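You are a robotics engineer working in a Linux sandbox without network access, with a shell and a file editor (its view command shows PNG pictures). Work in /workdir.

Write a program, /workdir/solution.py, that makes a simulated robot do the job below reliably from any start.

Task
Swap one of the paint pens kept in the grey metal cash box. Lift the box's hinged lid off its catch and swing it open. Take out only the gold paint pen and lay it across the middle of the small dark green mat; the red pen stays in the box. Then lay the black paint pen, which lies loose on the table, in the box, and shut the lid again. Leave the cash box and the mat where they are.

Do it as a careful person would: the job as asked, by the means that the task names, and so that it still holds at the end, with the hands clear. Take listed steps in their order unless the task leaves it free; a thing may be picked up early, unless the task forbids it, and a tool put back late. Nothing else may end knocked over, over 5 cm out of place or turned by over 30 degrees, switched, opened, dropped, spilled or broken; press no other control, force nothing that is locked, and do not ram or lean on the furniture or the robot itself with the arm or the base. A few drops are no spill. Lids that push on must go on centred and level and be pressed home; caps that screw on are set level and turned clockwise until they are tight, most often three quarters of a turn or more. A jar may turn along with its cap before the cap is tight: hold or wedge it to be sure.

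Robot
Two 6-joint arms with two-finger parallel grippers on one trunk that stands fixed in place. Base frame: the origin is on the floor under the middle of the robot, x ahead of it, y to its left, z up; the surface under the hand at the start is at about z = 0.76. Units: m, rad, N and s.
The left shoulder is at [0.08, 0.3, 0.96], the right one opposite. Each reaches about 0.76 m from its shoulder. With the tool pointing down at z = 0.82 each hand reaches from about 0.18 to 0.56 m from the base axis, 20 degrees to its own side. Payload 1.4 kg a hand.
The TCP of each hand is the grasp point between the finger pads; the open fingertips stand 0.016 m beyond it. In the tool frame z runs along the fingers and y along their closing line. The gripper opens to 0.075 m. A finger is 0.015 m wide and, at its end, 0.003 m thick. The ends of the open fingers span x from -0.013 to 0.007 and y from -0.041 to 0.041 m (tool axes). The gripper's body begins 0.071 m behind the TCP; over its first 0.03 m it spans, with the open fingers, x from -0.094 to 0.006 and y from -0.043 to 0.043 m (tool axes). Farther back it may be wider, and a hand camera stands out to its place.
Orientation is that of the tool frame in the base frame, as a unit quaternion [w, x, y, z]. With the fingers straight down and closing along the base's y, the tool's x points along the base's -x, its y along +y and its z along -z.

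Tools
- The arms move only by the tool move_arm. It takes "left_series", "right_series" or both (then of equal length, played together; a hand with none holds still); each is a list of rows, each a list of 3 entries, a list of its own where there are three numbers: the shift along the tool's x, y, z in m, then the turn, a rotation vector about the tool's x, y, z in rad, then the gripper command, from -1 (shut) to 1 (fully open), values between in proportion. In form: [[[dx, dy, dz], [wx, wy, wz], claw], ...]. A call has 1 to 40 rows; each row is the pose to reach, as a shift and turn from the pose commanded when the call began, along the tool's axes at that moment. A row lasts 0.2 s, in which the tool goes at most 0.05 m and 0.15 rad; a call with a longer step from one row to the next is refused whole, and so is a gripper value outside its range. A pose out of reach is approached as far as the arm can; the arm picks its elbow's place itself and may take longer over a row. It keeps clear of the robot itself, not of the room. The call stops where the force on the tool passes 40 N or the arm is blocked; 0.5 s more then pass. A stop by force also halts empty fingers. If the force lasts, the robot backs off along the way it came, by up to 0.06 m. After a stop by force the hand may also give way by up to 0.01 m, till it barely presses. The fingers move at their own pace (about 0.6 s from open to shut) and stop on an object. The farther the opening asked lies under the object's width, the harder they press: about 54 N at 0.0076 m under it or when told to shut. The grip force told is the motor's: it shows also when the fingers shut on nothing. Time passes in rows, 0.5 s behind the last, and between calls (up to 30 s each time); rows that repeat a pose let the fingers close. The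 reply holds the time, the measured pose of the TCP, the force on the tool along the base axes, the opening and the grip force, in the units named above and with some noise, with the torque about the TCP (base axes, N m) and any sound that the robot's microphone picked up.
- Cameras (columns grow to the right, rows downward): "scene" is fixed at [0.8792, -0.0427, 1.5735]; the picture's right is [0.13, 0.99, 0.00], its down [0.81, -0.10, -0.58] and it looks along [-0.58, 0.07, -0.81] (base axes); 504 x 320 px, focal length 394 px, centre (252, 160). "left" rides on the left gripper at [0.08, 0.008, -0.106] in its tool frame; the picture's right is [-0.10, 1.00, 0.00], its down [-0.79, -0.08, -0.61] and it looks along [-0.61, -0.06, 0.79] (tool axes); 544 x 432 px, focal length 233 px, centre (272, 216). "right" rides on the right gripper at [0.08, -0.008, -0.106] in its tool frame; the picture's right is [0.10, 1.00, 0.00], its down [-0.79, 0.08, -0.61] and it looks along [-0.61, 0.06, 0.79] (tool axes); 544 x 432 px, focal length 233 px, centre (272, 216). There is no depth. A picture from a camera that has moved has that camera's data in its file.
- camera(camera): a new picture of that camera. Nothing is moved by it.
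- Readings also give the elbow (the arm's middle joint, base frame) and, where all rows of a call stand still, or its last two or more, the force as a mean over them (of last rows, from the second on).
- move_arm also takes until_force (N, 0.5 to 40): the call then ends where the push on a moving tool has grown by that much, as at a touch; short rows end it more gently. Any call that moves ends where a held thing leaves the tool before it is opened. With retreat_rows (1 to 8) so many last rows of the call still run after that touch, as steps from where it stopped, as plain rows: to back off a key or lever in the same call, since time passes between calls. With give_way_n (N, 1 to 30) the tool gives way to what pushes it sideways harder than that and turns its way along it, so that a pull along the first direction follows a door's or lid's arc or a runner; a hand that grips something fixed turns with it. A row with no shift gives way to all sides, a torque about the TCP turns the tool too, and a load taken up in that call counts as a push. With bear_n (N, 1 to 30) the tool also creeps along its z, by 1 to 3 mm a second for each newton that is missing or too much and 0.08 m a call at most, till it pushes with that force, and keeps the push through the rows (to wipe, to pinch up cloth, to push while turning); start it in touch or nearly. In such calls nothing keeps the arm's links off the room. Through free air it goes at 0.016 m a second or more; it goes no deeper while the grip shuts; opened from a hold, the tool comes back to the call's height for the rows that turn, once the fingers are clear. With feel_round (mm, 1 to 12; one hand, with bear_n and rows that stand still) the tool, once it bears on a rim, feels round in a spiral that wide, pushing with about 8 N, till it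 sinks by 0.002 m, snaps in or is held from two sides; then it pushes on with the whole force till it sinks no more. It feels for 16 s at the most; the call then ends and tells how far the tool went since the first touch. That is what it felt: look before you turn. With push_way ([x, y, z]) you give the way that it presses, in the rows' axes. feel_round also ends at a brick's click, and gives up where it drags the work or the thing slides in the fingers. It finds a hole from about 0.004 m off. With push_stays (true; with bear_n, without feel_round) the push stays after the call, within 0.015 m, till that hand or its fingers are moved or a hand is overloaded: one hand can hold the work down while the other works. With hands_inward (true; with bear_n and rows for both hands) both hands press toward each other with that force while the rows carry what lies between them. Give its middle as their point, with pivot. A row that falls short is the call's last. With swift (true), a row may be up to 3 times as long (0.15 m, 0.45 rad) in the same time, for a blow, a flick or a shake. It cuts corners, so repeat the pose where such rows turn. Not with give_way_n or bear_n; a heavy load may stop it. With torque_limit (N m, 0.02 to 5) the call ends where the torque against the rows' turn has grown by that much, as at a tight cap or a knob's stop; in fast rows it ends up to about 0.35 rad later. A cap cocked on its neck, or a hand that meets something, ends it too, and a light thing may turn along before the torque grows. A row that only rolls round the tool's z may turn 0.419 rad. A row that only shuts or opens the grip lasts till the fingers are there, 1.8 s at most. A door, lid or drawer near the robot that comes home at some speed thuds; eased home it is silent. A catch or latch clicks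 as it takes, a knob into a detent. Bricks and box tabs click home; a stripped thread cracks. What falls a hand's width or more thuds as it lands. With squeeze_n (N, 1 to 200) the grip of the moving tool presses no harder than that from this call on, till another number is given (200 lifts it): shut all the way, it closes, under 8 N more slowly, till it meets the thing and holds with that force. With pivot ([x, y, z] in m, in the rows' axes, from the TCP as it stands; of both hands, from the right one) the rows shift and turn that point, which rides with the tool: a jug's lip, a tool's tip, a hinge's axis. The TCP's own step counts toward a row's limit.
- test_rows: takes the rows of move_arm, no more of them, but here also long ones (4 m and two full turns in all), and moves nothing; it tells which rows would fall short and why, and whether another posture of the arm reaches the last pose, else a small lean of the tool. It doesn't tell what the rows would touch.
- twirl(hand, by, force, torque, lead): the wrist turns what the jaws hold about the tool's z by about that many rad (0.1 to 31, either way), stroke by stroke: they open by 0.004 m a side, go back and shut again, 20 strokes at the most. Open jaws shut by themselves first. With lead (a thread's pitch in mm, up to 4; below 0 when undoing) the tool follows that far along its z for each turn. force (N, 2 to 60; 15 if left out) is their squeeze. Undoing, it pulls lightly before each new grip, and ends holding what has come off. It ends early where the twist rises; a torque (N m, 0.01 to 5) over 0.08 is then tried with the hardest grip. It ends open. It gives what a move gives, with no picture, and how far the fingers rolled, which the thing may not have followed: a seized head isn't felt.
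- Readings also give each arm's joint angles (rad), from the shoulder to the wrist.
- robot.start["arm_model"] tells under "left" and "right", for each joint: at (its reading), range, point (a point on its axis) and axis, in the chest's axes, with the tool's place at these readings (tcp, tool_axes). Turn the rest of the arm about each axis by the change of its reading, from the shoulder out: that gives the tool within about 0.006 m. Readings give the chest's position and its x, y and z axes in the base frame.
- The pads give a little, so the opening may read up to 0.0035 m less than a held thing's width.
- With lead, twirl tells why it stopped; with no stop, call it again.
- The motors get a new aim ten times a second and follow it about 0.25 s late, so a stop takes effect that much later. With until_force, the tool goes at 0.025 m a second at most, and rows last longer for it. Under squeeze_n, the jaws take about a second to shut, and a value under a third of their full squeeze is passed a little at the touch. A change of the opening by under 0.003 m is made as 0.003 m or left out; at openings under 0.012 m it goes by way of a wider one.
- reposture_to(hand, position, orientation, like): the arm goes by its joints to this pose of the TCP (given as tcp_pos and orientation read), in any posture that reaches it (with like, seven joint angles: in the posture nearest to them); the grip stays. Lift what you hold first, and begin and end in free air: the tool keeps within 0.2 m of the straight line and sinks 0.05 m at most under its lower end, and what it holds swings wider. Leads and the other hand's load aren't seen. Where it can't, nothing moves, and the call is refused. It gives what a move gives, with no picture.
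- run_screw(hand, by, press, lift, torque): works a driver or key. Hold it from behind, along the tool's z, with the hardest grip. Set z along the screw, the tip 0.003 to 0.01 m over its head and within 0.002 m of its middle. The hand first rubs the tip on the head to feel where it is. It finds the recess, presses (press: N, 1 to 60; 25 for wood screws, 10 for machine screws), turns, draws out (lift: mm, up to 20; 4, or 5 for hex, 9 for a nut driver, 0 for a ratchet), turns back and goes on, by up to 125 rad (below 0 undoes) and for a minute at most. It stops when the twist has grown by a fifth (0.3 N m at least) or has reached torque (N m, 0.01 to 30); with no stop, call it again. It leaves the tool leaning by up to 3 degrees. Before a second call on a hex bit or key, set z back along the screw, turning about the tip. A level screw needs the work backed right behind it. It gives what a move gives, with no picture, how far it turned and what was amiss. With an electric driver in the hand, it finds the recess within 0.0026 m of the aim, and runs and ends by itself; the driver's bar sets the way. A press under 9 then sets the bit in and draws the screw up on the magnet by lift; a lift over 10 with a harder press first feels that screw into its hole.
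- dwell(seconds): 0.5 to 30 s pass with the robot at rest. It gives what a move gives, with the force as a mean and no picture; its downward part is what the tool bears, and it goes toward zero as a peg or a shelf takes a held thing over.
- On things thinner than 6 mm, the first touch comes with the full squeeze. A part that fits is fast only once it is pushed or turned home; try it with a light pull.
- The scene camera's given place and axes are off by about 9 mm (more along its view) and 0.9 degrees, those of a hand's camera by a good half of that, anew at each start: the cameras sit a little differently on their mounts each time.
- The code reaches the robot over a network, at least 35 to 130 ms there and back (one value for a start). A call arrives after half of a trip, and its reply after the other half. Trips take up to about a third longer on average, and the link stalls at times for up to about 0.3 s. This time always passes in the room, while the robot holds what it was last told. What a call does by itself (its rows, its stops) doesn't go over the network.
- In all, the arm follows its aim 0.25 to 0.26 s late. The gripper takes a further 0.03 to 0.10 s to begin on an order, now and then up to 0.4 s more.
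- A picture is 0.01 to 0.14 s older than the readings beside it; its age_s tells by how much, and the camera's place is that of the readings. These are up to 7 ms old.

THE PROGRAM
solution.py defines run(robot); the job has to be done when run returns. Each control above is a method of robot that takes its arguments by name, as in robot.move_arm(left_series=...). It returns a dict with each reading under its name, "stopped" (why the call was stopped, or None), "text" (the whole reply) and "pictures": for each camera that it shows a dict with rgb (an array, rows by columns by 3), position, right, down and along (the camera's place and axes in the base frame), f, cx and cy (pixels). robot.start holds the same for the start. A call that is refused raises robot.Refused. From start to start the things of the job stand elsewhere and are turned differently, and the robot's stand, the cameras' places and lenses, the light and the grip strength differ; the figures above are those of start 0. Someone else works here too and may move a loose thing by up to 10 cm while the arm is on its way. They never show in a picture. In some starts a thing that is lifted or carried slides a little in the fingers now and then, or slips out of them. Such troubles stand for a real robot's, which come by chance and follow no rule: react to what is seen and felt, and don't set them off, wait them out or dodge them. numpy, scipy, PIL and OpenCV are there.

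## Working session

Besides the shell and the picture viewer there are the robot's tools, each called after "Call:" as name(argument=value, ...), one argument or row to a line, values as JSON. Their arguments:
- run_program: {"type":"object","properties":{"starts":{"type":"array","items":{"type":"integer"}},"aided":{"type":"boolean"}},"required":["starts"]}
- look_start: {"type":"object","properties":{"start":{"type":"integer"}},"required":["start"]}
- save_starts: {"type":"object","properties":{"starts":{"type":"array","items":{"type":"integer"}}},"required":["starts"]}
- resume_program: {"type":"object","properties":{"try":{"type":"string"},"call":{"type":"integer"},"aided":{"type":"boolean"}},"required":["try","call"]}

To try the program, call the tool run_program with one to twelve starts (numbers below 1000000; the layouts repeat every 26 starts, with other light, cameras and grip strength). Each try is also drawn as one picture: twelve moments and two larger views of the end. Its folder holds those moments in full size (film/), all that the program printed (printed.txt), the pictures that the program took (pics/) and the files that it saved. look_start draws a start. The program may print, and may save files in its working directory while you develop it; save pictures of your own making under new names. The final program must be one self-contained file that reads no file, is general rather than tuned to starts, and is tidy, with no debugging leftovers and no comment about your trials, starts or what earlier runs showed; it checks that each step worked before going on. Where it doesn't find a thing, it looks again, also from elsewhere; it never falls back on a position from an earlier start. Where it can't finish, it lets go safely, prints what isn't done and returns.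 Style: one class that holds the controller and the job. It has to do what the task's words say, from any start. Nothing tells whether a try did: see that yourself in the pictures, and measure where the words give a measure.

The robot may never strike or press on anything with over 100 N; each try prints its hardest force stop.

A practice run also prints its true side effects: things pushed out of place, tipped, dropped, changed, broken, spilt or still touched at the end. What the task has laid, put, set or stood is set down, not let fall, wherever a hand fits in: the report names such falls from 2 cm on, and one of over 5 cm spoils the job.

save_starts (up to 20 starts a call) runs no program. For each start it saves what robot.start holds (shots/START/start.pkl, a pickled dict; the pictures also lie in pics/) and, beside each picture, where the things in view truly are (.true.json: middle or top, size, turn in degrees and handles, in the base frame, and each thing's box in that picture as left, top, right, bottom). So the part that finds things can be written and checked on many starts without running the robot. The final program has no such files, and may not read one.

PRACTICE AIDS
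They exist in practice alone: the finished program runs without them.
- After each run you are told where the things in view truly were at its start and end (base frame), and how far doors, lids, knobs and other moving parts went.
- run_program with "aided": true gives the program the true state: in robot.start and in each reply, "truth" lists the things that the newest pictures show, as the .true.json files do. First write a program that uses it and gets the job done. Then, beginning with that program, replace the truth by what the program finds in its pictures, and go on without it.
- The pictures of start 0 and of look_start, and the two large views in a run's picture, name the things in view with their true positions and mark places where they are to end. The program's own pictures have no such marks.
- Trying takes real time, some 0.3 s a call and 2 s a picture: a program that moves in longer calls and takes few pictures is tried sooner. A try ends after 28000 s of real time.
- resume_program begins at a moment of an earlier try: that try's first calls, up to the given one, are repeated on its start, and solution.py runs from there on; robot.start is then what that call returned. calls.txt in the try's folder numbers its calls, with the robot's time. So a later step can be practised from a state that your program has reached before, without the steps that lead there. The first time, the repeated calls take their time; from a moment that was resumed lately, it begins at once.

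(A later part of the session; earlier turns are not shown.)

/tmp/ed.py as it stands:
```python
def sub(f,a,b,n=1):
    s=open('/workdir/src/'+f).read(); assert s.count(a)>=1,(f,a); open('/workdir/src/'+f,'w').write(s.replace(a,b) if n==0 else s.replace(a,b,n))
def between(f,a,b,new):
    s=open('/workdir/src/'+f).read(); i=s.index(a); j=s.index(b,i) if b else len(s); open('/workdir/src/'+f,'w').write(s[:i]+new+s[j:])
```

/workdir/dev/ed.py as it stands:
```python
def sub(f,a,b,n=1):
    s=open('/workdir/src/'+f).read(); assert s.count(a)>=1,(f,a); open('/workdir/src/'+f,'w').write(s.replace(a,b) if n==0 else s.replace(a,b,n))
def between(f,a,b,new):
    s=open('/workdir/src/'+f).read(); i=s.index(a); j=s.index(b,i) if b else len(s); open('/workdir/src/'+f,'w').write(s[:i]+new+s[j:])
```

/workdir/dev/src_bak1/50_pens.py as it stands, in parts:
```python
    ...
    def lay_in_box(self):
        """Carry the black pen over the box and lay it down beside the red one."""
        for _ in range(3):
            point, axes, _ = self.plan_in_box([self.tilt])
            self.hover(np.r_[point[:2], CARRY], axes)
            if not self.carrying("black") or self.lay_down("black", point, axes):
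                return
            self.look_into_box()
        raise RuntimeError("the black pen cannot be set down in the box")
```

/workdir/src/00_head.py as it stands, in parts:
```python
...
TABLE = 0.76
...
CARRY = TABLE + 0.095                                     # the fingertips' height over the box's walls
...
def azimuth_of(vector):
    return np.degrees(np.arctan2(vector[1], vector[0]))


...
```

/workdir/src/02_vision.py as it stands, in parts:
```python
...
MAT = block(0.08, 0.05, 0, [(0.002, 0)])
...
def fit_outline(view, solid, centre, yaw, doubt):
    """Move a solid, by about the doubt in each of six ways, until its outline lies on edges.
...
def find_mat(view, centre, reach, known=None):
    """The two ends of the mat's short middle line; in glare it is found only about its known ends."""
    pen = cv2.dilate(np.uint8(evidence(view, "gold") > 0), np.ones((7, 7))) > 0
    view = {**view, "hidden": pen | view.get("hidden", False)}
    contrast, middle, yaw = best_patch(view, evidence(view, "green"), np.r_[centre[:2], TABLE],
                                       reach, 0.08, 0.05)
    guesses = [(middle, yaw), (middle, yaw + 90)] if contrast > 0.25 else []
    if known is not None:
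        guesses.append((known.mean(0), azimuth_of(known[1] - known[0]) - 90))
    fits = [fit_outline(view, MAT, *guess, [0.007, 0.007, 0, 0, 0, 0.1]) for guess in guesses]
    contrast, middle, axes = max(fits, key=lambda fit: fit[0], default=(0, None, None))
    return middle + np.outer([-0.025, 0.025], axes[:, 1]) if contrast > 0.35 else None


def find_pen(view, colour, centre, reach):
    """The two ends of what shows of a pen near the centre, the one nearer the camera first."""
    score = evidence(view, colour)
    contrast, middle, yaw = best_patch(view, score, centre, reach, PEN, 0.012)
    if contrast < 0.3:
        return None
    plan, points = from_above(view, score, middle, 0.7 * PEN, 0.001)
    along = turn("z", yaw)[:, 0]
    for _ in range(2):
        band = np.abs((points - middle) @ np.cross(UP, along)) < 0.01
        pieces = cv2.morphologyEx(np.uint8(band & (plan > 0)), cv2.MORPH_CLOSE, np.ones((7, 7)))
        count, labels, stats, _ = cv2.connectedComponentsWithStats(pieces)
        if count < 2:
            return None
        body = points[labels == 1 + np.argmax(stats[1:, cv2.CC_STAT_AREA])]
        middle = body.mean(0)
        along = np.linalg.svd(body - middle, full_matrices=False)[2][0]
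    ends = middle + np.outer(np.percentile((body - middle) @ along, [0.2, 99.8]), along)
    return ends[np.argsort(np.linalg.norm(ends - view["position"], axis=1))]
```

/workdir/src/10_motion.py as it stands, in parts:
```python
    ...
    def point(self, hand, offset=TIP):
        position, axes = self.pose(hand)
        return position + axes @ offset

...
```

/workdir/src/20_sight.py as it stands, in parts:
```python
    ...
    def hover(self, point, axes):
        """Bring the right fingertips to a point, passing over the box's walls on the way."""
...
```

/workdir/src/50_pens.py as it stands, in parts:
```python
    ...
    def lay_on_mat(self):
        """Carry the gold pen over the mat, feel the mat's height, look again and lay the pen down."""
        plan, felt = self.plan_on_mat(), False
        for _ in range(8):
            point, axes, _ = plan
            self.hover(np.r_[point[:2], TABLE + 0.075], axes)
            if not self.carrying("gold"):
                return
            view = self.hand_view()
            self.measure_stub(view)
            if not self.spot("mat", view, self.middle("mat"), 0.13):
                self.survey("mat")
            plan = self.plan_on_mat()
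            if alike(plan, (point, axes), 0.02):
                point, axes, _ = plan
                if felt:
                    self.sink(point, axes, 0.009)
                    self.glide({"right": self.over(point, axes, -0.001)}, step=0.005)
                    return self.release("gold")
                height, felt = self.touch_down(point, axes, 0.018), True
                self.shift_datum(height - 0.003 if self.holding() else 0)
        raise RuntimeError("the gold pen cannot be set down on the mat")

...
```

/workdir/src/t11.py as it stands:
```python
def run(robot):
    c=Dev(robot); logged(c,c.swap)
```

```bash
cd /workdir/dev; cat > e30.py <<'EOF'
from ed import *
between('02_vision.py','    guesses = [(middle, yaw), (middle, yaw + 90)]','def find_pen','''    guesses = [(middle, yaw), (middle, yaw + 90)] if contrast > 0.25 else []
    least = 0.2 if guesses else 0.3
    if known is not None:
        guesses.append((known.mean(0), azimuth_of(known[1] - known[0]) - 90))
    fits = [fit_outline(view, MAT, *guess, [0.007, 0.007, 0, 0, 0, 0.1]) for guess in guesses]
    contrast, middle, axes = max(fits, key=lambda fit: fit[0], default=(0, None, None))
    return middle + np.outer([-0.025, 0.025], axes[:, 1]) if contrast > least else None


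''')
sub('50_pens.py','self.hover(np.r_[point[:2], TABLE + 0.075], axes)','self.hover(np.r_[point[:2], CARRY], axes)')
EOF
python e30.py; cd ../src; ./mk.sh t11.py; cd ../dev; time python m6.py
```

```text
70 best score pct [0.24  0.27  0.385 0.485 0.84 ] false [0.15 0.37 0.84]
('start15', 17, np.float64(0.09), [0.4, 0.31, 0.43], 0.19, [-5.0, 6.0, 2.0])
('start15', 18, np.float64(0.04), [0.41, 0.25, 0.41], 0.11, [-6.0, 4.0, 0.0])
('start15', 21, np.float64(0.12), [0.69, 0.29, 0.69], 0.42, [-4.0, 1.0, 0.0])
('start2', 14, np.float64(0.09), [0.42, 0.25, 0.43], 0.16, [-1.0, 7.0, 2.0])
('start2', 15, np.float64(0.05), [0.43, 0.26, 0.43], 0.02, [-3.0, 6.0, 2.0])
('start2', 18, np.float64(0.12), [0.58, 0.28, 0.58], 0.37, [-0.0, 5.0, 1.0])
('start23', 14, np.float64(0.1), [0.42, 0.23, 0.42], 0.17, [-0.0, -0.0, 3.0])
('start23', 15, np.float64(0.04), [0.46, 0.21, 0.46], 0.18, [-1.0, -0.0, 2.0])
('start25', 9, np.float64(0.12), [0.76, 0.34, 0.76], 0.51, [3.0, 4.0, 2.0])
('start25', 15, np.float64(0.04), [0.45, 0.29, 0.45], 0.13, [3.0, 4.0, 4.0])
('start25', 17, np.float64(0.11), [0.54, 0.22, 0.54], 0.37, [1.0, -1.0, 2.0])
('start52', 14, np.float64(0.09), [0.32, 0.24, 0.32], 0.26, [-4.0, 5.0, -1.0])
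('start52', 15, np.float64(0.04), [0.26, 0.2, 0.26], 0.15, [-4.0, 7.0, -0.0])
('start52', 17, np.float64(0.12), [0.48, 0.25, 0.48], 0.53, [-3.0, 3.0, -1.0])
('start52', 25, np.float64(0.12), [0.49, 0.24, 0.49], 0.34, [-3.0, 7.0, -2.0])
('start55', 9, np.float64(0.12), [0.84, 0.37, 0.84], 0.84, [-4.0, -6.0, -1.0])
('start55', 14, np.float64(0.09), [0.41, 0.25, 0.41], 0.18, [-10.0, -12.0, -2.0])
('start55', 15, np.float64(0.04), [0.17, 0.17, 0.27], 0.14, [-9.0, -9.0, -1.0])
('start55', 17, np.float64(0.04), [0.09, 0.28, 0.29], 0.07, [-4.0, -10.0, -2.0])
('start55', 19, np.float64(0.04), [0.21, 0.28, 0.33], 0.18, [-7.0, -8.0, -1.0])
('start55', 20, np.float64(0.04), [0.46, 0.32, 0.47], 0.07, [-4.0, -1.0, 0.0])
('start55', 21, np.float64(0.04), [0.35, 0.24, 0.36], 0.15, [-6.0, -8.0, -2.0])
('start56', 14, np.float64(0.09), [0.4, 0.23, 0.4], 0.19, [-2.0, 1.0, -2.0])
('start56', 15, np.float64(0.04), [0.37, 0.23, 0.36], 0.17, [-5.0, 3.0, -2.0])
('start56', 19, np.float64(0.04), [0.27], 0.17, None)
('start56', 21, np.float64(0.04), [0.35, 0.24, 0.34], 0.18, [-2.0, 2.0, -1.0])
('start57', 14, np.float64(0.1), [0.29, 0.22, 0.49], 0.13, [3.0, 6.0, 7.0])
('start57', 16, np.float64(0.04), [0.41, 0.3, 0.41], 0.05, [3.0, -1.0, 9.0])
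('start58', 9, np.float64(0.12), [0.8, 0.38, 0.8], 0.8, [2.0, 5.0, -0.0])
('start58', 14, np.float64(0.09), [0.44, 0.3, 0.43], 0.02, [-6.0, 6.0, -1.0])
('start58', 15, np.float64(0.05), [0.43, 0.29, 0.44], 0.03, [-3.0, 2.0, -1.0])
('start58', 17, np.float64(0.12), [0.66, 0.31, 0.66], 0.38, [3.0, 2.0, -1.0])
('start59', 15, np.float64(0.05), [0.45, 0.28, 0.44], 0.05, [-5.0, 0.0, -1.0])
('start59', 18, np.float64(0.12), [0.6, 0.27, 0.6], 0.37, [0.0, 3.0, 1.0])
('start61', 14, np.float64(0.09), [0.4, 0.26, 0.4], 0.11, [-4.0, -1.0, -2.0])
('start61', 15, np.float64(0.04), [0.29, 0.22, 0.29], 0.12, [-5.0, -1.0, -1.0])
('start61', 17, np.float64(0.04), [0.22, 0.26, 0.26], 0.11, [-1.0, -2.0, -2.0])
('start61', 18, np.float64(0.04), [0.27, 0.21, 0.25], 0.1, [-3.0, 1.0, -1.0])
('start61', 19, np.float64(0.04), [0.33, 0.22, 0.34], 0.12, [-1.0, 0.0, -1.0])
('start61', 21, np.float64(0.04), [0.2, 0.28, 0.26], 0.12, [-2.0, -1.0, -2.0])
('start61', 22, np.float64(0.04), [0.3, 0.21, 0.29], 0.13, [-4.0, 2.0, -3.0])
('start61', 23, np.float64(0.04), [0.31, 0.23, 0.31], 0.13, [-2.0, 0.0, -1.0])
('start61', 25, np.float64(0.04), [0.21, 0.24, 0.24], 0.14, [-2.0, -1.0, -2.0])
('start64', 20, np.float64(0.09), [0.42, 0.28, 0.42], 0.03, [-1.0, 8.0, 0.0])
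('start64', 21, np.float64(0.04), [0.38, 0.28, 0.38], 0.04, [-2.0, 7.0, 0.0])
scene none 10
scene none 17
[13.3657 11.345   4.9307] [34.2203 31.6227 26.0444]
real	1m9.055s
user	1m44.685s
sys	0m4.517s
```

Call:
run_program(
  starts=[61,55,62,65,66,68,69,71],
  aided=true,
)

```text
start 61: the program ran to its end; ended at 257 s after 165 calls; force stops 0; side effects: none; picture: runs/058_start61/film.png
truly, at the start (base frame, m): cash box lid middle [0.47, 0.048, 0.836], turned to -0.0 degrees (shut 0.0, open 105.0); small craft mat middle [0.437, -0.3, 0.761], turned -70.0 degrees; paint pen middle [0.336, -0.13, 0.766], turned -90.0 degrees; paint pen cap middle [0.283, -0.131, 0.766], turned -90.0 degrees; tape backing middle [0.574, -0.186, 0.76], its own corners [[0.61, -0.166, 0.76], [0.536, -0.17, 0.76], [0.538, -0.206, 0.76], [0.613, -0.202, 0.76]], 100% lying open; tape backing middle [0.627, -0.293, 0.76], its own corners [[0.63, -0.266, 0.76], [0.603, -0.28, 0.76], [0.624, -0.319, 0.76], [0.651, -0.305, 0.76]], 100% lying open; 50 dollar hang tag middle [0.402, 0.537, 0.76], turned -177.0 degrees; 35 dollar hang tag middle [0.345, 0.537, 0.76], turned 180.0 degrees; cash box middle [0.47, 0.05, 0.786], turned 0.0 degrees; 25 dollar hang tag middle [0.288, 0.537, 0.76], turned 177.0 degrees; packed bath pouf middle [0.646, 0.467, 0.815], turned -86.0 degrees; fern gift bow middle [0.653, 0.441, 0.986], turned -88.0 degrees; body mist bottle middle [0.7, 0.409, 0.855], turned -85.0 degrees; fern gift bag middle [0.686, 0.451, 0.861]; fern gift bag front handle middle [0.671, 0.445, 1.003], turned -88.0 degrees; bottle cap middle [0.694, 0.484, 0.914], turned -83.0 degrees
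truly, at the end (base frame, m): cash box lid middle [0.474, 0.052, 0.836], turned to -0.0 degrees (shut 0.0, open 105.0); paint pen middle [0.438, -0.302, 0.768], turned -70.0 degrees; small craft mat middle [0.437, -0.3, 0.761], turned -70.0 degrees; paint pen cap middle [0.389, -0.32, 0.768], turned -70.0 degrees; 25 dollar hang tag middle [0.288, 0.537, 0.76], turned 177.0 degrees; 35 dollar hang tag middle [0.345, 0.537, 0.76], turned 180.0 degrees; 50 dollar hang tag middle [0.402, 0.537, 0.76], turned -177.0 degrees; tape backing middle [0.574, -0.186, 0.76], its own corners [[0.61, -0.166, 0.76], [0.536, -0.17, 0.76], [0.538, -0.206, 0.76], [0.613, -0.202, 0.76]], 100% lying open; cash box middle [0.474, 0.054, 0.786], turned -1.0 degrees; tape backing middle [0.627, -0.293, 0.76], its own corners [[0.63, -0.266, 0.76], [0.603, -0.28, 0.76], [0.624, -0.319, 0.76], [0.651, -0.305, 0.76]], 100% lying open; fern gift bow middle [0.653, 0.441, 0.986], turned -88.0 degrees; packed bath pouf middle [0.646, 0.467, 0.815], turned -86.0 degrees; ribbon offcut middle [0.64, -0.417, 0.762]; fern gift bag front handle middle [0.671, 0.445, 1.003], turned -88.0 degrees; fern gift bag middle [0.686, 0.451, 0.861]; body mist bottle middle [0.7, 0.409, 0.855], turned -85.0 degrees
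truly, parts that move: cash box lid turns from 0 (shut) to 105 (open) degrees: -0 at the start, -0 to 105 on the way, -0 at the end
105.0 grip 0.0133 53.1 [0.0001 0.0001 0.0017] pen[442, 29, 10]/-93.0/90 mat[437, -300, 1]/-70.0/0 pen[336, -130, 6]/-90.0/90 pen[492, 52, 10]/-89.0/90
140.3 off 0.0049 pen[438, -302, 8]/-70.0/90 mat[437, -300, 1]/-70.0/0 pen[336, -130, 6]/-90.0/90 pen[492, 52, 10]/-89.0/90
184.5 grip 0.0133 53.2 [-0.0002  0.      0.0017] pen[438, -302, 8]/-70.0/90 mat[437, -300, 1]/-70.0/0 pen[337, -129, 6]/-91.0/90 pen[492, 52, 10]/-89.0/90
214.9 off 0.0050 pen[438, -302, 8]/-70.0/90 mat[437, -300, 1]/-70.0/0 pen[482, 15, 10]/-90.0/90 pen[492, 52, 10]/-89.0/90
232.4 pic 28 spot red None
240.6 handle 0.0078 42.8 R [-17.3 -52.6  93.9] [ 0.3 -0.8  3.8] L [ -1.   9. 113.] [ 3. -1. -6.] lid 15.4 box [3. 1.] moved [6. 1.] 0.0 0
    246.9 ['heard: click']
252.9 shut R [ -17.1 -135.1   93.9] [-0.2 -1.4  1.1] L [ -5.  -0. 131.] [-1.  0.  3.] lid -0.0 box [1. 4.] moved [4. 4.] -1.0 0
The gold pen lies across the mat, the black pen is in the box and the lid is shut.

start 55: the program ran to its end; ended at 265 s after 177 calls; force stops 0; side effects: none; picture: runs/058_start55/film.png
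truly, at the start (base frame, m): cash box lid middle [0.47, 0.098, 0.836], turned to -0.0 degrees (shut 0.0, open 105.0); small craft mat middle [0.392, -0.227, 0.761], turned 138.0 degrees; paint pen middle [0.336, -0.08, 0.766], turned -90.0 degrees; cash box middle [0.47, 0.1, 0.786], turned 0.0 degrees; tape backing middle [0.627, -0.243, 0.76], its own corners [[0.63, -0.216, 0.76], [0.603, -0.23, 0.76], [0.624, -0.269, 0.76], [0.651, -0.255, 0.76]], 100% lying open; tape backing middle [0.574, -0.136, 0.76], its own corners [[0.61, -0.116, 0.76], [0.536, -0.12, 0.76], [0.538, -0.156, 0.76], [0.613, -0.152, 0.76]], 100% lying open; paint pen cap middle [0.283, -0.081, 0.766], turned -90.0 degrees; ribbon offcut middle [0.64, -0.367, 0.762]; 50 dollar hang tag middle [0.402, 0.587, 0.76], turned -177.0 degrees; 35 dollar hang tag middle [0.345, 0.587, 0.76], turned 180.0 degrees; paper scrap middle [0.633, -0.502, 0.761], its own corners [[0.679, -0.466, 0.76], [0.574, -0.5, 0.76], [0.586, -0.538, 0.76], [0.691, -0.504, 0.76]], 100% lying open; 25 dollar hang tag middle [0.288, 0.587, 0.76], turned 177.0 degrees; packed bath pouf middle [0.646, 0.517, 0.815], turned -86.0 degrees; fern gift bow middle [0.653, 0.491, 0.986], turned -88.0 degrees; clear cap middle [0.7, 0.459, 0.934], turned -85.0 degrees; body mist bottle middle [0.7, 0.459, 0.855], turned -85.0 degrees
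truly, at the end (base frame, m): cash box lid middle [0.475, 0.098, 0.836], turned to -0.0 degrees (shut 0.0, open 105.0); paint pen middle [0.394, -0.23, 0.768], turned -43.0 degrees; small craft mat middle [0.392, -0.227, 0.761], turned 138.0 degrees; cash box top [0.475, 0.1, 0.764], turned 1.0 degrees; paint pen cap middle [0.359, -0.269, 0.769], turned -43.0 degrees; 25 dollar hang tag middle [0.288, 0.587, 0.76], turned 177.0 degrees; 35 dollar hang tag middle [0.345, 0.587, 0.76], turned 180.0 degrees; water glass middle [0.3, -0.633, 0.813], turned -90.0 degrees; 50 dollar hang tag middle [0.402, 0.587, 0.76], turned -177.0 degrees; cash box middle [0.475, 0.1, 0.786], turned 1.0 degrees; tape backing middle [0.627, -0.243, 0.76], its own corners [[0.63, -0.216, 0.76], [0.603, -0.23, 0.76], [0.624, -0.269, 0.76], [0.651, -0.255, 0.76]], 100% lying open; tape backing middle [0.574, -0.136, 0.76], its own corners [[0.61, -0.116, 0.76], [0.536, -0.12, 0.76], [0.538, -0.156, 0.76], [0.613, -0.152, 0.76]], 100% lying open; ribbon offcut middle [0.64, -0.367, 0.762]; fern gift bow middle [0.653, 0.491, 0.986], turned -88.0 degrees; empty gift bag middle [0.415, -0.715, 0.861]; packed bath pouf middle [0.646, 0.517, 0.815], turned -86.0 degrees
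truly, parts that move: cash box lid turns from 0 (shut) to 105 (open) degrees: -0 at the start, -0 to 105 on the way, -0 at the end
107.1 grip 0.0132 51.9 [-0.0009 -0.0002  0.0057] pen[445, 77, 10]/-93.0/89 mat[392, -227, 1]/138.0/0 pen[336, -80, 6]/-90.0/90 pen[496, 100, 10]/-89.0/90
145.7 off 0.0067 pen[394, -230, 8]/-43.0/90 mat[392, -227, 1]/138.0/0 pen[336, -80, 6]/-90.0/90 pen[496, 100, 10]/-89.0/90
191.6 grip 0.0116 52.4 [-0.0011 -0.0003  0.0034] pen[394, -230, 8]/-43.0/90 mat[392, -227, 1]/138.0/0 pen[336, -81, 6]/-89.0/90 pen[496, 100, 10]/-89.0/90
223.1 off 0.0075 pen[394, -230, 8]/-43.0/90 mat[392, -227, 1]/138.0/0 pen[467, 57, 10]/-89.0/90 pen[496, 100, 10]/-89.0/90
240.6 pic 29 spot red None
249.1 handle 0.0078 20.9 R [-19.  -53.2  91.3] [ 0.4 -0.6  2.7] L [ -5.  14. 101.] [ 2. -1. -4.] lid 16.4 box [ 2. -2.] moved [ 8. -1.] 1.0 0
    254.7 ['heard: click']
260.7 shut R [ -18.8 -137.7   90.6] [-0.4 -0.7  0.3] L [ -7.   4. 123.] [-1.  0.  2.] lid -0.0 box [-1. -1.] moved [5. 0.] 1.0 0
The gold pen lies across the mat, the black pen is in the box and the lid is shut.

start 62: the program ran to its end; ended at 295 s after 196 calls; force stops 0; side effects: none; picture: runs/058_start62/film.png
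truly, at the start (base frame, m): cash box lid middle [0.47, 0.048, 0.836], turned to -0.0 degrees (shut 0.0, open 105.0); small craft mat middle [0.414, -0.207, 0.761], turned -32.0 degrees; paint pen middle [0.336, -0.13, 0.766], turned -90.0 degrees; paint pen cap middle [0.283, -0.131, 0.766], turned -90.0 degrees; tape backing middle [0.574, -0.186, 0.76], its own corners [[0.61, -0.166, 0.76], [0.536, -0.17, 0.76], [0.538, -0.206, 0.76], [0.613, -0.202, 0.76]], 100% lying open; tape backing middle [0.627, -0.293, 0.76], its own corners [[0.63, -0.266, 0.76], [0.603, -0.28, 0.76], [0.624, -0.319, 0.76], [0.651, -0.305, 0.76]], 100% lying open; 50 dollar hang tag middle [0.402, 0.537, 0.76], turned -177.0 degrees; 35 dollar hang tag middle [0.345, 0.537, 0.76], turned 180.0 degrees; cash box middle [0.47, 0.05, 0.786], turned 0.0 degrees; 25 dollar hang tag middle [0.288, 0.537, 0.76], turned 177.0 degrees; ribbon offcut middle [0.64, -0.417, 0.762]; fern gift bow middle [0.653, 0.441, 0.986], turned -88.0 degrees; body mist bottle middle [0.7, 0.409, 0.855], turned -85.0 degrees; fern gift bag middle [0.686, 0.451, 0.861]; fern gift bag front handle middle [0.671, 0.445, 1.003], turned -88.0 degrees; bottle cap middle [0.694, 0.484, 0.914], turned -83.0 degrees
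truly, at the end (base frame, m): cash box lid middle [0.471, 0.053, 0.836], turned to -0.0 degrees (shut 0.0, open 105.0); paint pen middle [0.414, -0.206, 0.768], turned -29.0 degrees; small craft mat middle [0.415, -0.206, 0.761], turned -32.0 degrees; paint pen cap middle [0.389, -0.252, 0.768], turned -29.0 degrees; 25 dollar hang tag middle [0.288, 0.537, 0.76], turned 177.0 degrees; 35 dollar hang tag middle [0.345, 0.537, 0.76], turned 180.0 degrees; 50 dollar hang tag middle [0.402, 0.537, 0.76], turned -177.0 degrees; tape backing middle [0.574, -0.186, 0.76], its own corners [[0.61, -0.166, 0.76], [0.536, -0.17, 0.76], [0.538, -0.206, 0.76], [0.613, -0.202, 0.76]], 100% lying open; cash box middle [0.471, 0.055, 0.786], turned -3.0 degrees; tape backing middle [0.627, -0.293, 0.76], its own corners [[0.63, -0.266, 0.76], [0.603, -0.28, 0.76], [0.624, -0.319, 0.76], [0.651, -0.305, 0.76]], 100% lying open; fern gift bow middle [0.653, 0.441, 0.986], turned -88.0 degrees; ribbon offcut middle [0.64, -0.417, 0.762]; fern gift bag front handle middle [0.671, 0.445, 1.003], turned -88.0 degrees; fern gift bag middle [0.686, 0.451, 0.861]; body mist bottle middle [0.7, 0.409, 0.855], turned -85.0 degrees; bottle cap middle [0.694, 0.484, 0.914], turned -83.0 degrees
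truly, parts that move: cash box lid turns from 0 (shut) to 105 (open) degrees: -0 at the start, -0 to 105 on the way, -0 at the end
100.7 grip 0.0133 45.1 [0.0002 0.0007 0.0026] pen[440, 31, 10]/-93.0/90 mat[414, -207, 1]/-32.0/0 pen[336, -130, 6]/-90.0/90 pen[489, 50, 10]/-91.0/90
133.9 off 0.0049 pen[414, -206, 8]/-29.0/90 mat[415, -206, 1]/-32.0/0 pen[336, -130, 6]/-90.0/90 pen[489, 50, 10]/-91.0/90
175.6 grip 0.0133 45.0 [ 0.0004 -0.0004  0.0019] pen[414, -206, 8]/-29.0/90 mat[415, -206, 1]/-32.0/0 pen[337, -129, 6]/-90.0/90 pen[489, 50, 10]/-91.0/90
    177.5 ['stopped in row 5 (right hand): the held thing left the tool; the commanded pose is now the measured one']
221.6 grip 0.0126 38.7 [-0.0003 -0.0006  0.0023] pen[414, -206, 8]/-29.0/90 mat[415, -206, 1]/-32.0/0 pen[336, -130, 6]/-98.0/90 pen[489, 50, 10]/-91.0/90
253.9 off 0.0048 pen[414, -206, 8]/-29.0/90 mat[415, -206, 1]/-32.0/0 pen[480, 16, 10]/-91.0/90 pen[489, 50, 10]/-91.0/90
270.7 pic 32 spot red None
279.1 handle 0.0078 26.8 R [-17.9 -52.4  95.3] [ 0.2 -0.7  2.9] L [ -5.  13. 106.] [ 2. -1. -4.] lid 15.3 box [ 5. -1.] moved [3. 3.] -2.0 0
    285.1 ['heard: click']
290.9 shut R [ -18.3 -137.6   93. ] [-0.8 -0.6 -0.3] L [ -7.   1. 122.] [-1.  0.  3.] lid -0.0 box [3. 1.] moved [1. 5.] -3.0 0
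The gold pen lies across the mat, the black pen is in the box and the lid is shut.

start 65: the program ran to its end; ended at 269 s after 168 calls; force stops 0; side effects: none; picture: runs/058_start65/film.png
truly, at the start (base frame, m): cash box lid middle [0.47, 0.048, 0.836], turned to -0.0 degrees (shut 0.0, open 105.0); small craft mat middle [0.467, -0.333, 0.761], turned -62.0 degrees; paint pen middle [0.336, -0.13, 0.766], turned -90.0 degrees; paint pen cap middle [0.283, -0.131, 0.766], turned -90.0 degrees; tape backing middle [0.574, -0.186, 0.76], its own corners [[0.61, -0.166, 0.76], [0.536, -0.17, 0.76], [0.538, -0.206, 0.76], [0.613, -0.202, 0.76]], 100% lying open; tape backing middle [0.627, -0.293, 0.76], its own corners [[0.63, -0.266, 0.76], [0.603, -0.28, 0.76], [0.624, -0.319, 0.76], [0.651, -0.305, 0.76]], 100% lying open; 50 dollar hang tag middle [0.402, 0.537, 0.76], turned -177.0 degrees; 35 dollar hang tag middle [0.345, 0.537, 0.76], turned 180.0 degrees; cash box middle [0.47, 0.05, 0.786], turned 0.0 degrees; ribbon offcut middle [0.64, -0.417, 0.762]; packed bath pouf middle [0.646, 0.467, 0.815], turned -86.0 degrees; fern gift bow middle [0.653, 0.441, 0.986], turned -88.0 degrees; body mist bottle middle [0.7, 0.409, 0.855], turned -85.0 degrees; fern gift bag middle [0.686, 0.451, 0.861]; bottle cap middle [0.694, 0.484, 0.914], turned -83.0 degrees; shower gel bottle middle [0.694, 0.484, 0.837], turned -83.0 degrees
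truly, at the end (base frame, m): cash box lid middle [0.474, 0.047, 0.836], turned to -0.0 degrees (shut 0.0, open 105.0); paint pen middle [0.47, -0.328, 0.768], turned -60.0 degrees; small craft mat middle [0.467, -0.333, 0.761], turned -62.0 degrees; paint pen cap middle [0.425, -0.355, 0.769], turned -60.0 degrees; 35 dollar hang tag middle [0.345, 0.537, 0.76], turned 180.0 degrees; 50 dollar hang tag middle [0.402, 0.537, 0.76], turned -177.0 degrees; tape backing middle [0.574, -0.186, 0.76], its own corners [[0.61, -0.166, 0.76], [0.536, -0.17, 0.76], [0.538, -0.206, 0.76], [0.613, -0.202, 0.76]], 100% lying open; water glass middle [0.3, -0.683, 0.813], turned -90.0 degrees; cash box middle [0.474, 0.05, 0.786], turned -3.0 degrees; tape backing middle [0.627, -0.293, 0.76], its own corners [[0.63, -0.266, 0.76], [0.603, -0.28, 0.76], [0.624, -0.319, 0.76], [0.651, -0.305, 0.76]], 100% lying open; fern gift bow middle [0.653, 0.441, 0.986], turned -88.0 degrees; packed bath pouf middle [0.646, 0.467, 0.815], turned -86.0 degrees; ribbon offcut middle [0.64, -0.417, 0.762]; fern gift bag middle [0.686, 0.451, 0.861]; body mist bottle middle [0.7, 0.409, 0.855], turned -85.0 degrees; bottle cap middle [0.694, 0.484, 0.914], turned -83.0 degrees
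truly, parts that move: cash box lid turns from 0 (shut) to 105 (open) degrees: -0 at the start, -0 to 105 on the way, -0 at the end
111.5 grip 0.0137 51.4 [0.0006 0.0014 0.0024] pen[441, 38, 10]/-93.0/90 mat[467, -333, 1]/-62.0/0 pen[336, -130, 6]/-90.0/90 pen[490, 58, 10]/-91.0/90
148.6 off 0.0024 pen[470, -328, 8]/-60.0/90 mat[467, -333, 1]/-62.0/0 pen[336, -130, 6]/-90.0/90 pen[490, 58, 10]/-91.0/90
194.8 grip 0.0134 51.2 [-0.0008 -0.0005  0.0019] pen[470, -328, 8]/-60.0/90 mat[467, -333, 1]/-62.0/0 pen[338, -129, 6]/-90.0/90 pen[490, 58, 10]/-91.0/90
225.1 off 0.0026 pen[470, -328, 8]/-60.0/90 mat[467, -333, 1]/-62.0/0 pen[461, 21, 10]/-90.0/90 pen[490, 58, 10]/-91.0/90
243.0 pic 28 spot red None
251.8 handle 0.008 37.1 R [-17.2 -54.   92.1] [-0.1 -0.7  3.9] L [ -0.   6. 118.] [ 3. -1. -6.] lid 15.6 box [ 4. -1.] moved [5. 2.] -1.0 0
    258.4 ['heard: click']
264.7 shut R [ -18.2 -137.7   93.8] [-0.2 -0.7  0.5] L [ -2.  -4. 137.] [-1. -0.  2.] lid -0.0 box [ 3. -3.] moved [4. 0.] -3.0 0
The gold pen lies across the mat, the black pen is in the box and the lid is shut.

start 66: the program ran to its end; ended at 263 s after 176 calls; force stops 0; side effects: none; picture: runs/058_start66/film.png
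truly, at the start (base frame, m): cash box lid middle [0.47, 0.098, 0.836], turned to -0.0 degrees (shut 0.0, open 105.0); small craft mat middle [0.484, -0.205, 0.761], turned 11.0 degrees; paint pen middle [0.336, -0.08, 0.766], turned -90.0 degrees; cash box middle [0.47, 0.1, 0.786], turned 0.0 degrees; paint pen middle [0.486, 0.1, 0.77], turned -90.0 degrees; tape backing middle [0.627, -0.243, 0.76], its own corners [[0.63, -0.216, 0.76], [0.603, -0.23, 0.76], [0.624, -0.269, 0.76], [0.651, -0.255, 0.76]], 100% lying open; tape backing middle [0.574, -0.136, 0.76], its own corners [[0.61, -0.116, 0.76], [0.536, -0.12, 0.76], [0.538, -0.156, 0.76], [0.613, -0.152, 0.76]], 100% lying open; paint pen cap middle [0.283, -0.081, 0.766], turned -90.0 degrees; ribbon offcut middle [0.64, -0.367, 0.762]; 50 dollar hang tag middle [0.402, 0.587, 0.76], turned -177.0 degrees; paper scrap middle [0.633, -0.502, 0.761], its own corners [[0.679, -0.466, 0.76], [0.574, -0.5, 0.76], [0.586, -0.538, 0.76], [0.691, -0.504, 0.76]], 100% lying open; packed bath pouf middle [0.646, 0.517, 0.815], turned -86.0 degrees; fern gift bow middle [0.653, 0.491, 0.986], turned -88.0 degrees; body mist bottle middle [0.7, 0.459, 0.855], turned -85.0 degrees; water glass middle [0.3, -0.633, 0.813], turned -90.0 degrees; fern gift bag middle [0.686, 0.501, 0.861]
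truly, at the end (base frame, m): cash box lid middle [0.47, 0.099, 0.836], turned to -0.0 degrees (shut 0.0, open 105.0); paint pen middle [0.483, -0.213, 0.769], turned -170.0 degrees; small craft mat middle [0.484, -0.205, 0.761], turned 11.0 degrees; paint pen cap middle [0.473, -0.162, 0.769], turned -170.0 degrees; 50 dollar hang tag middle [0.402, 0.587, 0.76], turned -177.0 degrees; water glass middle [0.3, -0.633, 0.813], turned -90.0 degrees; cash box middle [0.47, 0.101, 0.786], turned 1.0 degrees; tape backing middle [0.574, -0.136, 0.76], its own corners [[0.61, -0.116, 0.76], [0.536, -0.12, 0.76], [0.538, -0.156, 0.76], [0.613, -0.152, 0.76]], 100% lying open; tape backing middle [0.627, -0.243, 0.76], its own corners [[0.63, -0.216, 0.76], [0.603, -0.23, 0.76], [0.624, -0.269, 0.76], [0.651, -0.255, 0.76]], 100% lying open; ribbon offcut middle [0.64, -0.367, 0.762]; fern gift bow middle [0.653, 0.491, 0.986], turned -88.0 degrees; empty gift bag middle [0.415, -0.715, 0.861]; packed bath pouf middle [0.646, 0.517, 0.815], turned -86.0 degrees; paper scrap middle [0.633, -0.502, 0.761], its own corners [[0.679, -0.466, 0.76], [0.574, -0.5, 0.76], [0.586, -0.538, 0.76], [0.691, -0.504, 0.76]], 100% lying open; fern gift bag front handle middle [0.671, 0.495, 1.003], turned -88.0 degrees; fern gift bag middle [0.686, 0.501, 0.861]
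truly, parts that move: cash box lid turns from 0 (shut) to 105 (open) degrees: -0 at the start, -0 to 105 on the way, -0 at the end
108.9 grip 0.0134 45.5 [0.0009 0.0003 0.006 ] pen[440, 80, 10]/-90.0/90 mat[484, -205, 1]/11.0/0 pen[336, -80, 6]/-90.0/90 pen[489, 104, 10]/-87.0/90
146.1 off 0.0026 pen[483, -213, 9]/-170.0/89 mat[484, -205, 1]/11.0/0 pen[336, -80, 6]/-90.0/90 pen[489, 104, 10]/-87.0/90
191.6 grip 0.0099 43.1 [ 0.0001 -0.0002  0.0032] pen[483, -213, 9]/-170.0/89 mat[484, -205, 1]/11.0/0 pen[336, -80, 6]/-90.0/90 pen[489, 104, 10]/-87.0/90
221.7 off 0.0025 pen[483, -213, 9]/-170.0/89 mat[484, -205, 1]/11.0/0 pen[459, 70, 10]/-87.0/90 pen[489, 104, 10]/-87.0/90
238.9 pic 28 spot red None
247.3 handle 0.0077 20.5 R [-17.4 -52.   95.4] [-0.  -1.2  2.3] L [ -8.   8. 101.] [ 1.  1. -1.] lid 12.9 box [-3. -7.] moved [1. 1.] 1.0 0
    253.0 ['heard: click']
258.6 shut R [ -14.8 -136.3   94.5] [-0.6 -0.8 -0.2] L [-11.  -2. 122.] [-1.  0.  2.] lid -0.0 box [-4. -7.] moved [0. 1.] 1.0 0
The gold pen lies across the mat, the black pen is in the box and the lid is shut.

start 68: the program ran to its end; ended at 213 s after 152 calls; force stops 0; side effects: none; picture: runs/058_start68/film.png
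truly, at the start (base frame, m): cash box lid middle [0.47, 0.098, 0.836], turned to -0.0 degrees (shut 0.0, open 105.0); small craft mat middle [0.363, -0.216, 0.761], turned 165.0 degrees; paint pen middle [0.336, -0.08, 0.766], turned -90.0 degrees; cash box middle [0.47, 0.1, 0.786], turned 0.0 degrees; tape backing middle [0.627, -0.243, 0.76], its own corners [[0.63, -0.216, 0.76], [0.603, -0.23, 0.76], [0.624, -0.269, 0.76], [0.651, -0.255, 0.76]], 100% lying open; tape backing middle [0.574, -0.136, 0.76], its own corners [[0.61, -0.116, 0.76], [0.536, -0.12, 0.76], [0.538, -0.156, 0.76], [0.613, -0.152, 0.76]], 100% lying open; paint pen cap middle [0.283, -0.081, 0.766], turned -90.0 degrees; ribbon offcut middle [0.64, -0.367, 0.762]; 50 dollar hang tag middle [0.402, 0.587, 0.76], turned -177.0 degrees; 35 dollar hang tag middle [0.345, 0.587, 0.76], turned 180.0 degrees; packed bath pouf middle [0.646, 0.517, 0.815], turned -86.0 degrees; paper scrap middle [0.633, -0.502, 0.761], its own corners [[0.679, -0.466, 0.76], [0.574, -0.5, 0.76], [0.586, -0.538, 0.76], [0.691, -0.504, 0.76]], 100% lying open; 25 dollar hang tag middle [0.288, 0.587, 0.76], turned 177.0 degrees; fern gift bow middle [0.653, 0.491, 0.986], turned -88.0 degrees; body mist bottle middle [0.7, 0.459, 0.855], turned -85.0 degrees; fern gift bag middle [0.686, 0.501, 0.861]
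truly, at the end (base frame, m): cash box lid middle [0.474, 0.234, 0.894], turned to 105.0 degrees (shut 0.0, open 105.0); paint pen middle [0.356, -0.216, 0.768], turned 169.0 degrees; small craft mat middle [0.363, -0.216, 0.761], turned 165.0 degrees; paint pen middle [0.336, -0.08, 0.766], turned -90.0 degrees; cash box top [0.476, 0.104, 0.764], turned 1.0 degrees; paint pen cap middle [0.345, -0.268, 0.769], turned 169.0 degrees; paint pen cap middle [0.283, -0.081, 0.766], turned -90.0 degrees; 25 dollar hang tag middle [0.288, 0.587, 0.76], turned 177.0 degrees; 35 dollar hang tag middle [0.345, 0.587, 0.76], turned 180.0 degrees; paint pen cap middle [0.439, 0.104, 0.77], turned -90.0 degrees; water glass middle [0.3, -0.633, 0.813], turned -90.0 degrees; 50 dollar hang tag middle [0.402, 0.587, 0.76], turned -177.0 degrees; cash box middle [0.476, 0.104, 0.786], turned 1.0 degrees; paint pen middle [0.492, 0.104, 0.77], turned -90.0 degrees; tape backing middle [0.574, -0.136, 0.76], its own corners [[0.61, -0.116, 0.76], [0.536, -0.12, 0.76], [0.538, -0.156, 0.76], [0.613, -0.152, 0.76]], 100% lying open; tape backing middle [0.627, -0.243, 0.76], its own corners [[0.63, -0.216, 0.76], [0.603, -0.23, 0.76], [0.624, -0.269, 0.76], [0.651, -0.255, 0.76]], 100% lying open
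truly, parts that move: cash box lid turns from 0 (shut) to 105 (open) degrees: -0 at the start, -0 to 105 on the way, 105 at the end
115.2 grip 0.0132 37.2 [0.0003 0.0002 0.0054] pen[444, 83, 11]/-92.0/90 mat[363, -216, 1]/165.0/0 pen[336, -80, 6]/-90.0/90 pen[492, 104, 10]/-89.0/90
    116.9 ['stopped in row 5 (right hand): the held thing left the tool; the commanded pose is now the measured one']
160.5 grip 0.0113 47.9 [-0.0004 -0.0005  0.0044] pen[437, 86, 10]/-41.0/89 mat[363, -216, 1]/165.0/0 pen[336, -80, 6]/-90.0/90 pen[492, 104, 10]/-90.0/90
199.6 off 0.0089 pen[356, -216, 8]/169.0/90 mat[363, -216, 1]/165.0/0 pen[336, -80, 6]/-90.0/90 pen[492, 104, 10]/-90.0/90
Stopped: a pen's place is out of the right arm's reach. Not done: lay the black pen in the box; see that the gold pen still lies there; shut the lid

start 69: the program ran to its end; ended at 268 s after 170 calls; force stops 0; side effects: none; picture: runs/058_start69/film.png
truly, at the start (base frame, m): cash box lid middle [0.52, 0.098, 0.836], turned to -0.0 degrees (shut 0.0, open 105.0); small craft mat middle [0.437, -0.218, 0.761], turned 64.0 degrees; paint pen middle [0.386, -0.08, 0.766], turned -90.0 degrees; paint pen cap middle [0.333, -0.081, 0.766], turned -90.0 degrees; cash box middle [0.52, 0.1, 0.786], turned 0.0 degrees; paint pen middle [0.536, 0.1, 0.77], turned -90.0 degrees; tape backing middle [0.624, -0.136, 0.76], its own corners [[0.66, -0.116, 0.76], [0.586, -0.12, 0.76], [0.588, -0.156, 0.76], [0.663, -0.152, 0.76]], 100% lying open; tape backing middle [0.677, -0.243, 0.76], its own corners [[0.68, -0.216, 0.76], [0.653, -0.23, 0.76], [0.674, -0.269, 0.76], [0.701, -0.255, 0.76]], 100% lying open; 35 dollar hang tag middle [0.395, 0.587, 0.76], turned 180.0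 degrees; 50 dollar hang tag middle [0.452, 0.587, 0.76], turned -177.0 degrees; 25 dollar hang tag middle [0.338, 0.587, 0.76], turned 177.0 degrees; ribbon offcut middle [0.69, -0.367, 0.762]; paper scrap middle [0.683, -0.502, 0.761], its own corners [[0.729, -0.466, 0.76], [0.624, -0.5, 0.76], [0.636, -0.538, 0.76], [0.741, -0.504, 0.76]], 100% lying open; packed bath pouf middle [0.696, 0.517, 0.815], turned -86.0 degrees; fern gift bow middle [0.703, 0.491, 0.986], turned -88.0 degrees; body mist bottle middle [0.75, 0.459, 0.855], turned -85.0 degrees
truly, at the end (base frame, m): cash box lid middle [0.525, 0.104, 0.836], turned to -0.0 degrees (shut 0.0, open 105.0); paint pen middle [0.441, -0.223, 0.768], turned -115.0 degrees; small craft mat middle [0.437, -0.218, 0.761], turned 64.0 degrees; cash box top [0.525, 0.106, 0.764], turned -1.0 degrees; paint pen cap middle [0.394, -0.201, 0.768], turned -115.0 degrees; 25 dollar hang tag middle [0.338, 0.587, 0.76], turned 177.0 degrees; 35 dollar hang tag middle [0.395, 0.587, 0.76], turned 180.0 degrees; water glass middle [0.35, -0.633, 0.813], turned -90.0 degrees; 50 dollar hang tag middle [0.452, 0.587, 0.76], turned -177.0 degrees; cash box middle [0.525, 0.106, 0.786], turned -1.0 degrees; tape backing middle [0.624, -0.136, 0.76], its own corners [[0.66, -0.116, 0.76], [0.586, -0.12, 0.76], [0.588, -0.156, 0.76], [0.663, -0.152, 0.76]], 100% lying open; empty gift bag middle [0.465, -0.715, 0.861]; tape backing middle [0.677, -0.243, 0.76], its own corners [[0.68, -0.216, 0.76], [0.653, -0.23, 0.76], [0.674, -0.269, 0.76], [0.701, -0.255, 0.76]], 100% lying open; ribbon offcut middle [0.69, -0.367, 0.762]; fern gift bow middle [0.703, 0.491, 0.986], turned -88.0 degrees; packed bath pouf middle [0.696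, 0.517, 0.815], turned -86.0 degrees
truly, parts that move: cash box lid turns from 0 (shut) to 105 (open) degrees: -0 at the start, -0 to 105 on the way, -0 at the end
105.5 grip 0.0133 48.5 [0.0011 0.0012 0.0047] pen[495, 83, 10]/-93.0/90 mat[437, -218, 1]/64.0/0 pen[386, -80, 6]/-90.0/90 pen[543, 101, 10]/-90.0/90
145.3 off 0.0018 pen[441, -223, 8]/-115.0/90 mat[437, -218, 1]/64.0/0 pen[386, -80, 6]/-90.0/90 pen[543, 101, 10]/-90.0/90
196.5 grip 0.0133 48.1 [ 0.0002 -0.0005  0.0063] pen[441, -223, 8]/-115.0/90 mat[437, -218, 1]/64.0/0 pen[386, -80, 6]/-90.0/90 pen[543, 101, 10]/-90.0/90
226.6 off 0.0025 pen[441, -223, 8]/-115.0/90 mat[437, -218, 1]/64.0/0 pen[499, 69, 10]/-90.0/90 pen[543, 101, 10]/-90.0/90
243.5 pic 29 spot red None
251.5 handle 0.0076 48.4 R [-20.2 -50.3  89.7] [-0.1 -1.9  3. ] L [ -4.   9. 107.] [ 2. -1. -5.] lid 13.1 box [ 5. -0.] moved [8. 4.] -1.0 0
    257.2 ['heard: click']
263.6 shut R [ -20.2 -133.7   88.4] [-0.6 -1.1  0.1] L [ -5.  -1. 128.] [-1.  0.  2.] lid -0.0 box [2. 2.] moved [5. 6.] -1.0 0
The gold pen lies across the mat, the black pen is in the box and the lid is shut.

start 71: the program ran to its end; ended at 262 s after 163 calls; force stops 0; side effects: none; picture: runs/058_start71/film.png
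truly, at the start (base frame, m): cash box lid middle [0.52, 0.048, 0.836], turned to -0.0 degrees (shut 0.0, open 105.0); paint pen middle [0.486, 0.033, 0.77], turned -90.0 degrees; small craft mat middle [0.526, -0.148, 0.761], turned -37.0 degrees; paint pen middle [0.386, -0.13, 0.766], turned -90.0 degrees; paint pen cap middle [0.333, -0.131, 0.766], turned -90.0 degrees; 35 dollar hang tag middle [0.395, 0.537, 0.76], turned 180.0 degrees; 50 dollar hang tag middle [0.452, 0.537, 0.76], turned -177.0 degrees; 25 dollar hang tag middle [0.338, 0.537, 0.76], turned 177.0 degrees; tape backing middle [0.624, -0.186, 0.76], its own corners [[0.66, -0.166, 0.76], [0.586, -0.17, 0.76], [0.588, -0.206, 0.76], [0.663, -0.202, 0.76]], 100% lying open; cash box middle [0.52, 0.05, 0.786], turned 0.0 degrees; tape backing middle [0.677, -0.293, 0.76], its own corners [[0.68, -0.266, 0.76], [0.653, -0.28, 0.76], [0.674, -0.319, 0.76], [0.701, -0.305, 0.76]], 100% lying open; packed bath pouf middle [0.696, 0.467, 0.815], turned -86.0 degrees; fern gift bow middle [0.703, 0.441, 0.986], turned -88.0 degrees; fern gift bag middle [0.736, 0.451, 0.861]; bottle cap middle [0.744, 0.484, 0.914], turned -83.0 degrees; paper scrap middle [0.683, -0.552, 0.761], its own corners [[0.729, -0.516, 0.76], [0.624, -0.55, 0.76], [0.636, -0.588, 0.76], [0.741, -0.554, 0.76]], 100% lying open
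truly, at the end (base frame, m): cash box lid middle [0.523, 0.054, 0.836], turned to -0.0 degrees (shut 0.0, open 105.0); paint pen middle [0.528, -0.148, 0.768], turned -38.0 degrees; small craft mat middle [0.526, -0.148, 0.761], turned -37.0 degrees; 25 dollar hang tag middle [0.338, 0.537, 0.76], turned 177.0 degrees; 35 dollar hang tag middle [0.395, 0.537, 0.76], turned 180.0 degrees; paint pen cap middle [0.496, -0.19, 0.768], turned -38.0 degrees; 50 dollar hang tag middle [0.452, 0.537, 0.76], turned -177.0 degrees; water glass middle [0.35, -0.683, 0.813], turned -90.0 degrees; cash box middle [0.522, 0.056, 0.786], turned 3.0 degrees; tape backing middle [0.624, -0.186, 0.76], its own corners [[0.66, -0.166, 0.76], [0.586, -0.17, 0.76], [0.588, -0.206, 0.76], [0.663, -0.202, 0.76]], 100% lying open; tape backing middle [0.677, -0.293, 0.76], its own corners [[0.68, -0.266, 0.76], [0.653, -0.28, 0.76], [0.674, -0.319, 0.76], [0.701, -0.305, 0.76]], 100% lying open; fern gift bow middle [0.703, 0.441, 0.986], turned -88.0 degrees; packed bath pouf middle [0.696, 0.467, 0.815], turned -86.0 degrees
truly, parts that move: cash box lid turns from 0 (shut) to 105 (open) degrees: -0 at the start, -0 to 105 on the way, -0 at the end
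109.3 grip 0.0133 45.0 [0.     0.0002 0.0048] pen[490, 31, 10]/-90.0/90 mat[526, -148, 1]/-37.0/0 pen[386, -130, 6]/-90.0/90 pen[539, 56, 10]/-87.0/90
145.1 off 0.0039 pen[528, -148, 8]/-38.0/90 mat[526, -148, 1]/-37.0/0 pen[386, -130, 6]/-90.0/90 pen[539, 56, 10]/-87.0/90
191.0 grip 0.0133 45.3 [0.0006 0.0005 0.0048] pen[528, -148, 8]/-38.0/90 mat[526, -148, 1]/-37.0/0 pen[387, -129, 6]/-90.0/90 pen[539, 56, 10]/-87.0/90
220.8 off 0.0035 pen[528, -148, 8]/-38.0/90 mat[526, -148, 1]/-37.0/0 pen[509, 17, 10]/-87.0/90 pen[539, 56, 10]/-87.0/90
237.6 pic 28 spot red None
246.1 handle 0.0078 28.2 R [-17.  -52.5  92.5] [-0.4 -1.   2.7] L [ -3.  11. 109.] [ 3. -1. -5.] lid 13.9 box [1. 2.] moved [3. 5.] 2.0 0
    252.2 ['heard: click']
258.3 shut R [ -16.6 -136.9   90.7] [-0.6 -0.7  0.3] L [ -5.   1. 129.] [-1.  1.  2.] lid -0.0 box [0. 3.] moved [2. 6.] 3.0 0
The gold pen lies across the mat, the black pen is in the box and the lid is shut.
```

```bash
cd /workdir/runs/058_start68; awk '$1+0>195 || /plan|Stopped/' log.txt | tail -50 | cut -c1-220; tail -12 calls.txt | cut -c1-200
```

```text
    plan [ 350. -249.  764.] [(-12.0, [75.0, 0.0, 0.0])]
    plan [395.  97. 764.] [(-9.9, [-2.0, 15.0, 0.0])]
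    plan [393.  98. 764.] [(-9.3, [-2.0, 15.0, 0.0])]
    plan [412.  74. 764.] [(-17.1, [-2.0, 15.0, 0.0])]
    plan [393.  98. 764.] [(-9.3, [-2.0, 15.0, 0.0])]
    plan [396.  98. 764.] [(-9.4, [-2.0, 10.0, 8.0])]
    plan [ 350. -249.  764.] [(-12.0, [75.0, 0.0, 0.0])]
    plan [394. 103. 764.] [(-9.9, [-2.0, 15.0, 8.0])]
    plan [395. 104. 764.] [(-9.5, [-2.0, 15.0, 8.0])]
    plan [414.  79. 764.] [(-13.1, [-2.0, 15.0, 8.0])]
    plan [395. 104. 764.] [(-9.5, [-2.0, 15.0, 8.0])]
    plan [396. 103. 764.] [(-9.6, [-3.0, 15.0, 8.0])]
    plan [ 344. -273.  764.] [(-12.0, [75.0, 15.0, 0.0])]
    plan [ 349. -254.  764.] [(-12.0, [76.0, 15.0, 0.0])]
    plan [ 352. -248.  764.] [(-12.0, [78.0, 15.0, 0.0])]
198.7 pic 24 spot gold [ 340. -285.  366. -150.]
199.6 pic 25 spot gold [ 340. -285.  365. -149.]
199.6 pic 25 spot mat [ 353. -235.  366. -187.]
199.6 off 0.0089 pen[356, -216, 8]/169.0/90 mat[363, -216, 1]/165.0/0 pen[336, -80, 6]/-90.0/90 pen[492, 104, 10]/-90.0/90
202.6 pic 26 spot red [417. 121. 560. 120.]
202.6 level [-0.2  0.   0. ] [ 5.   1.3 -0.4] [0.474 0.119 0.763] 0.9 [0.476, 0.104, 0.786]
202.6 pic 27 spot red [415. 120. 554. 119.]
204.5 pic 28 spot black [583.  54. 667.  39.]
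    plan [411.  84. 768.] [(-8.8, [1.0, 15.0, 0.0])]
Stopped: a pen's place is out of the right arm's reach. Not done: lay the black pen in the box; see that the gold pen still lies there; shut the lid
141 199.6 s move_arm
142 199.7 s camera
143 202.6 s move_arm
144 202.6 s camera
145 203.0 s camera
146 204.5 s move_arm
147 204.6 s camera
148 205.0 s test_rows
149 208.1 s move_arm
150 209.0 s move_arm
151 210.0 s move_arm
152 212.9 s move_arm
```

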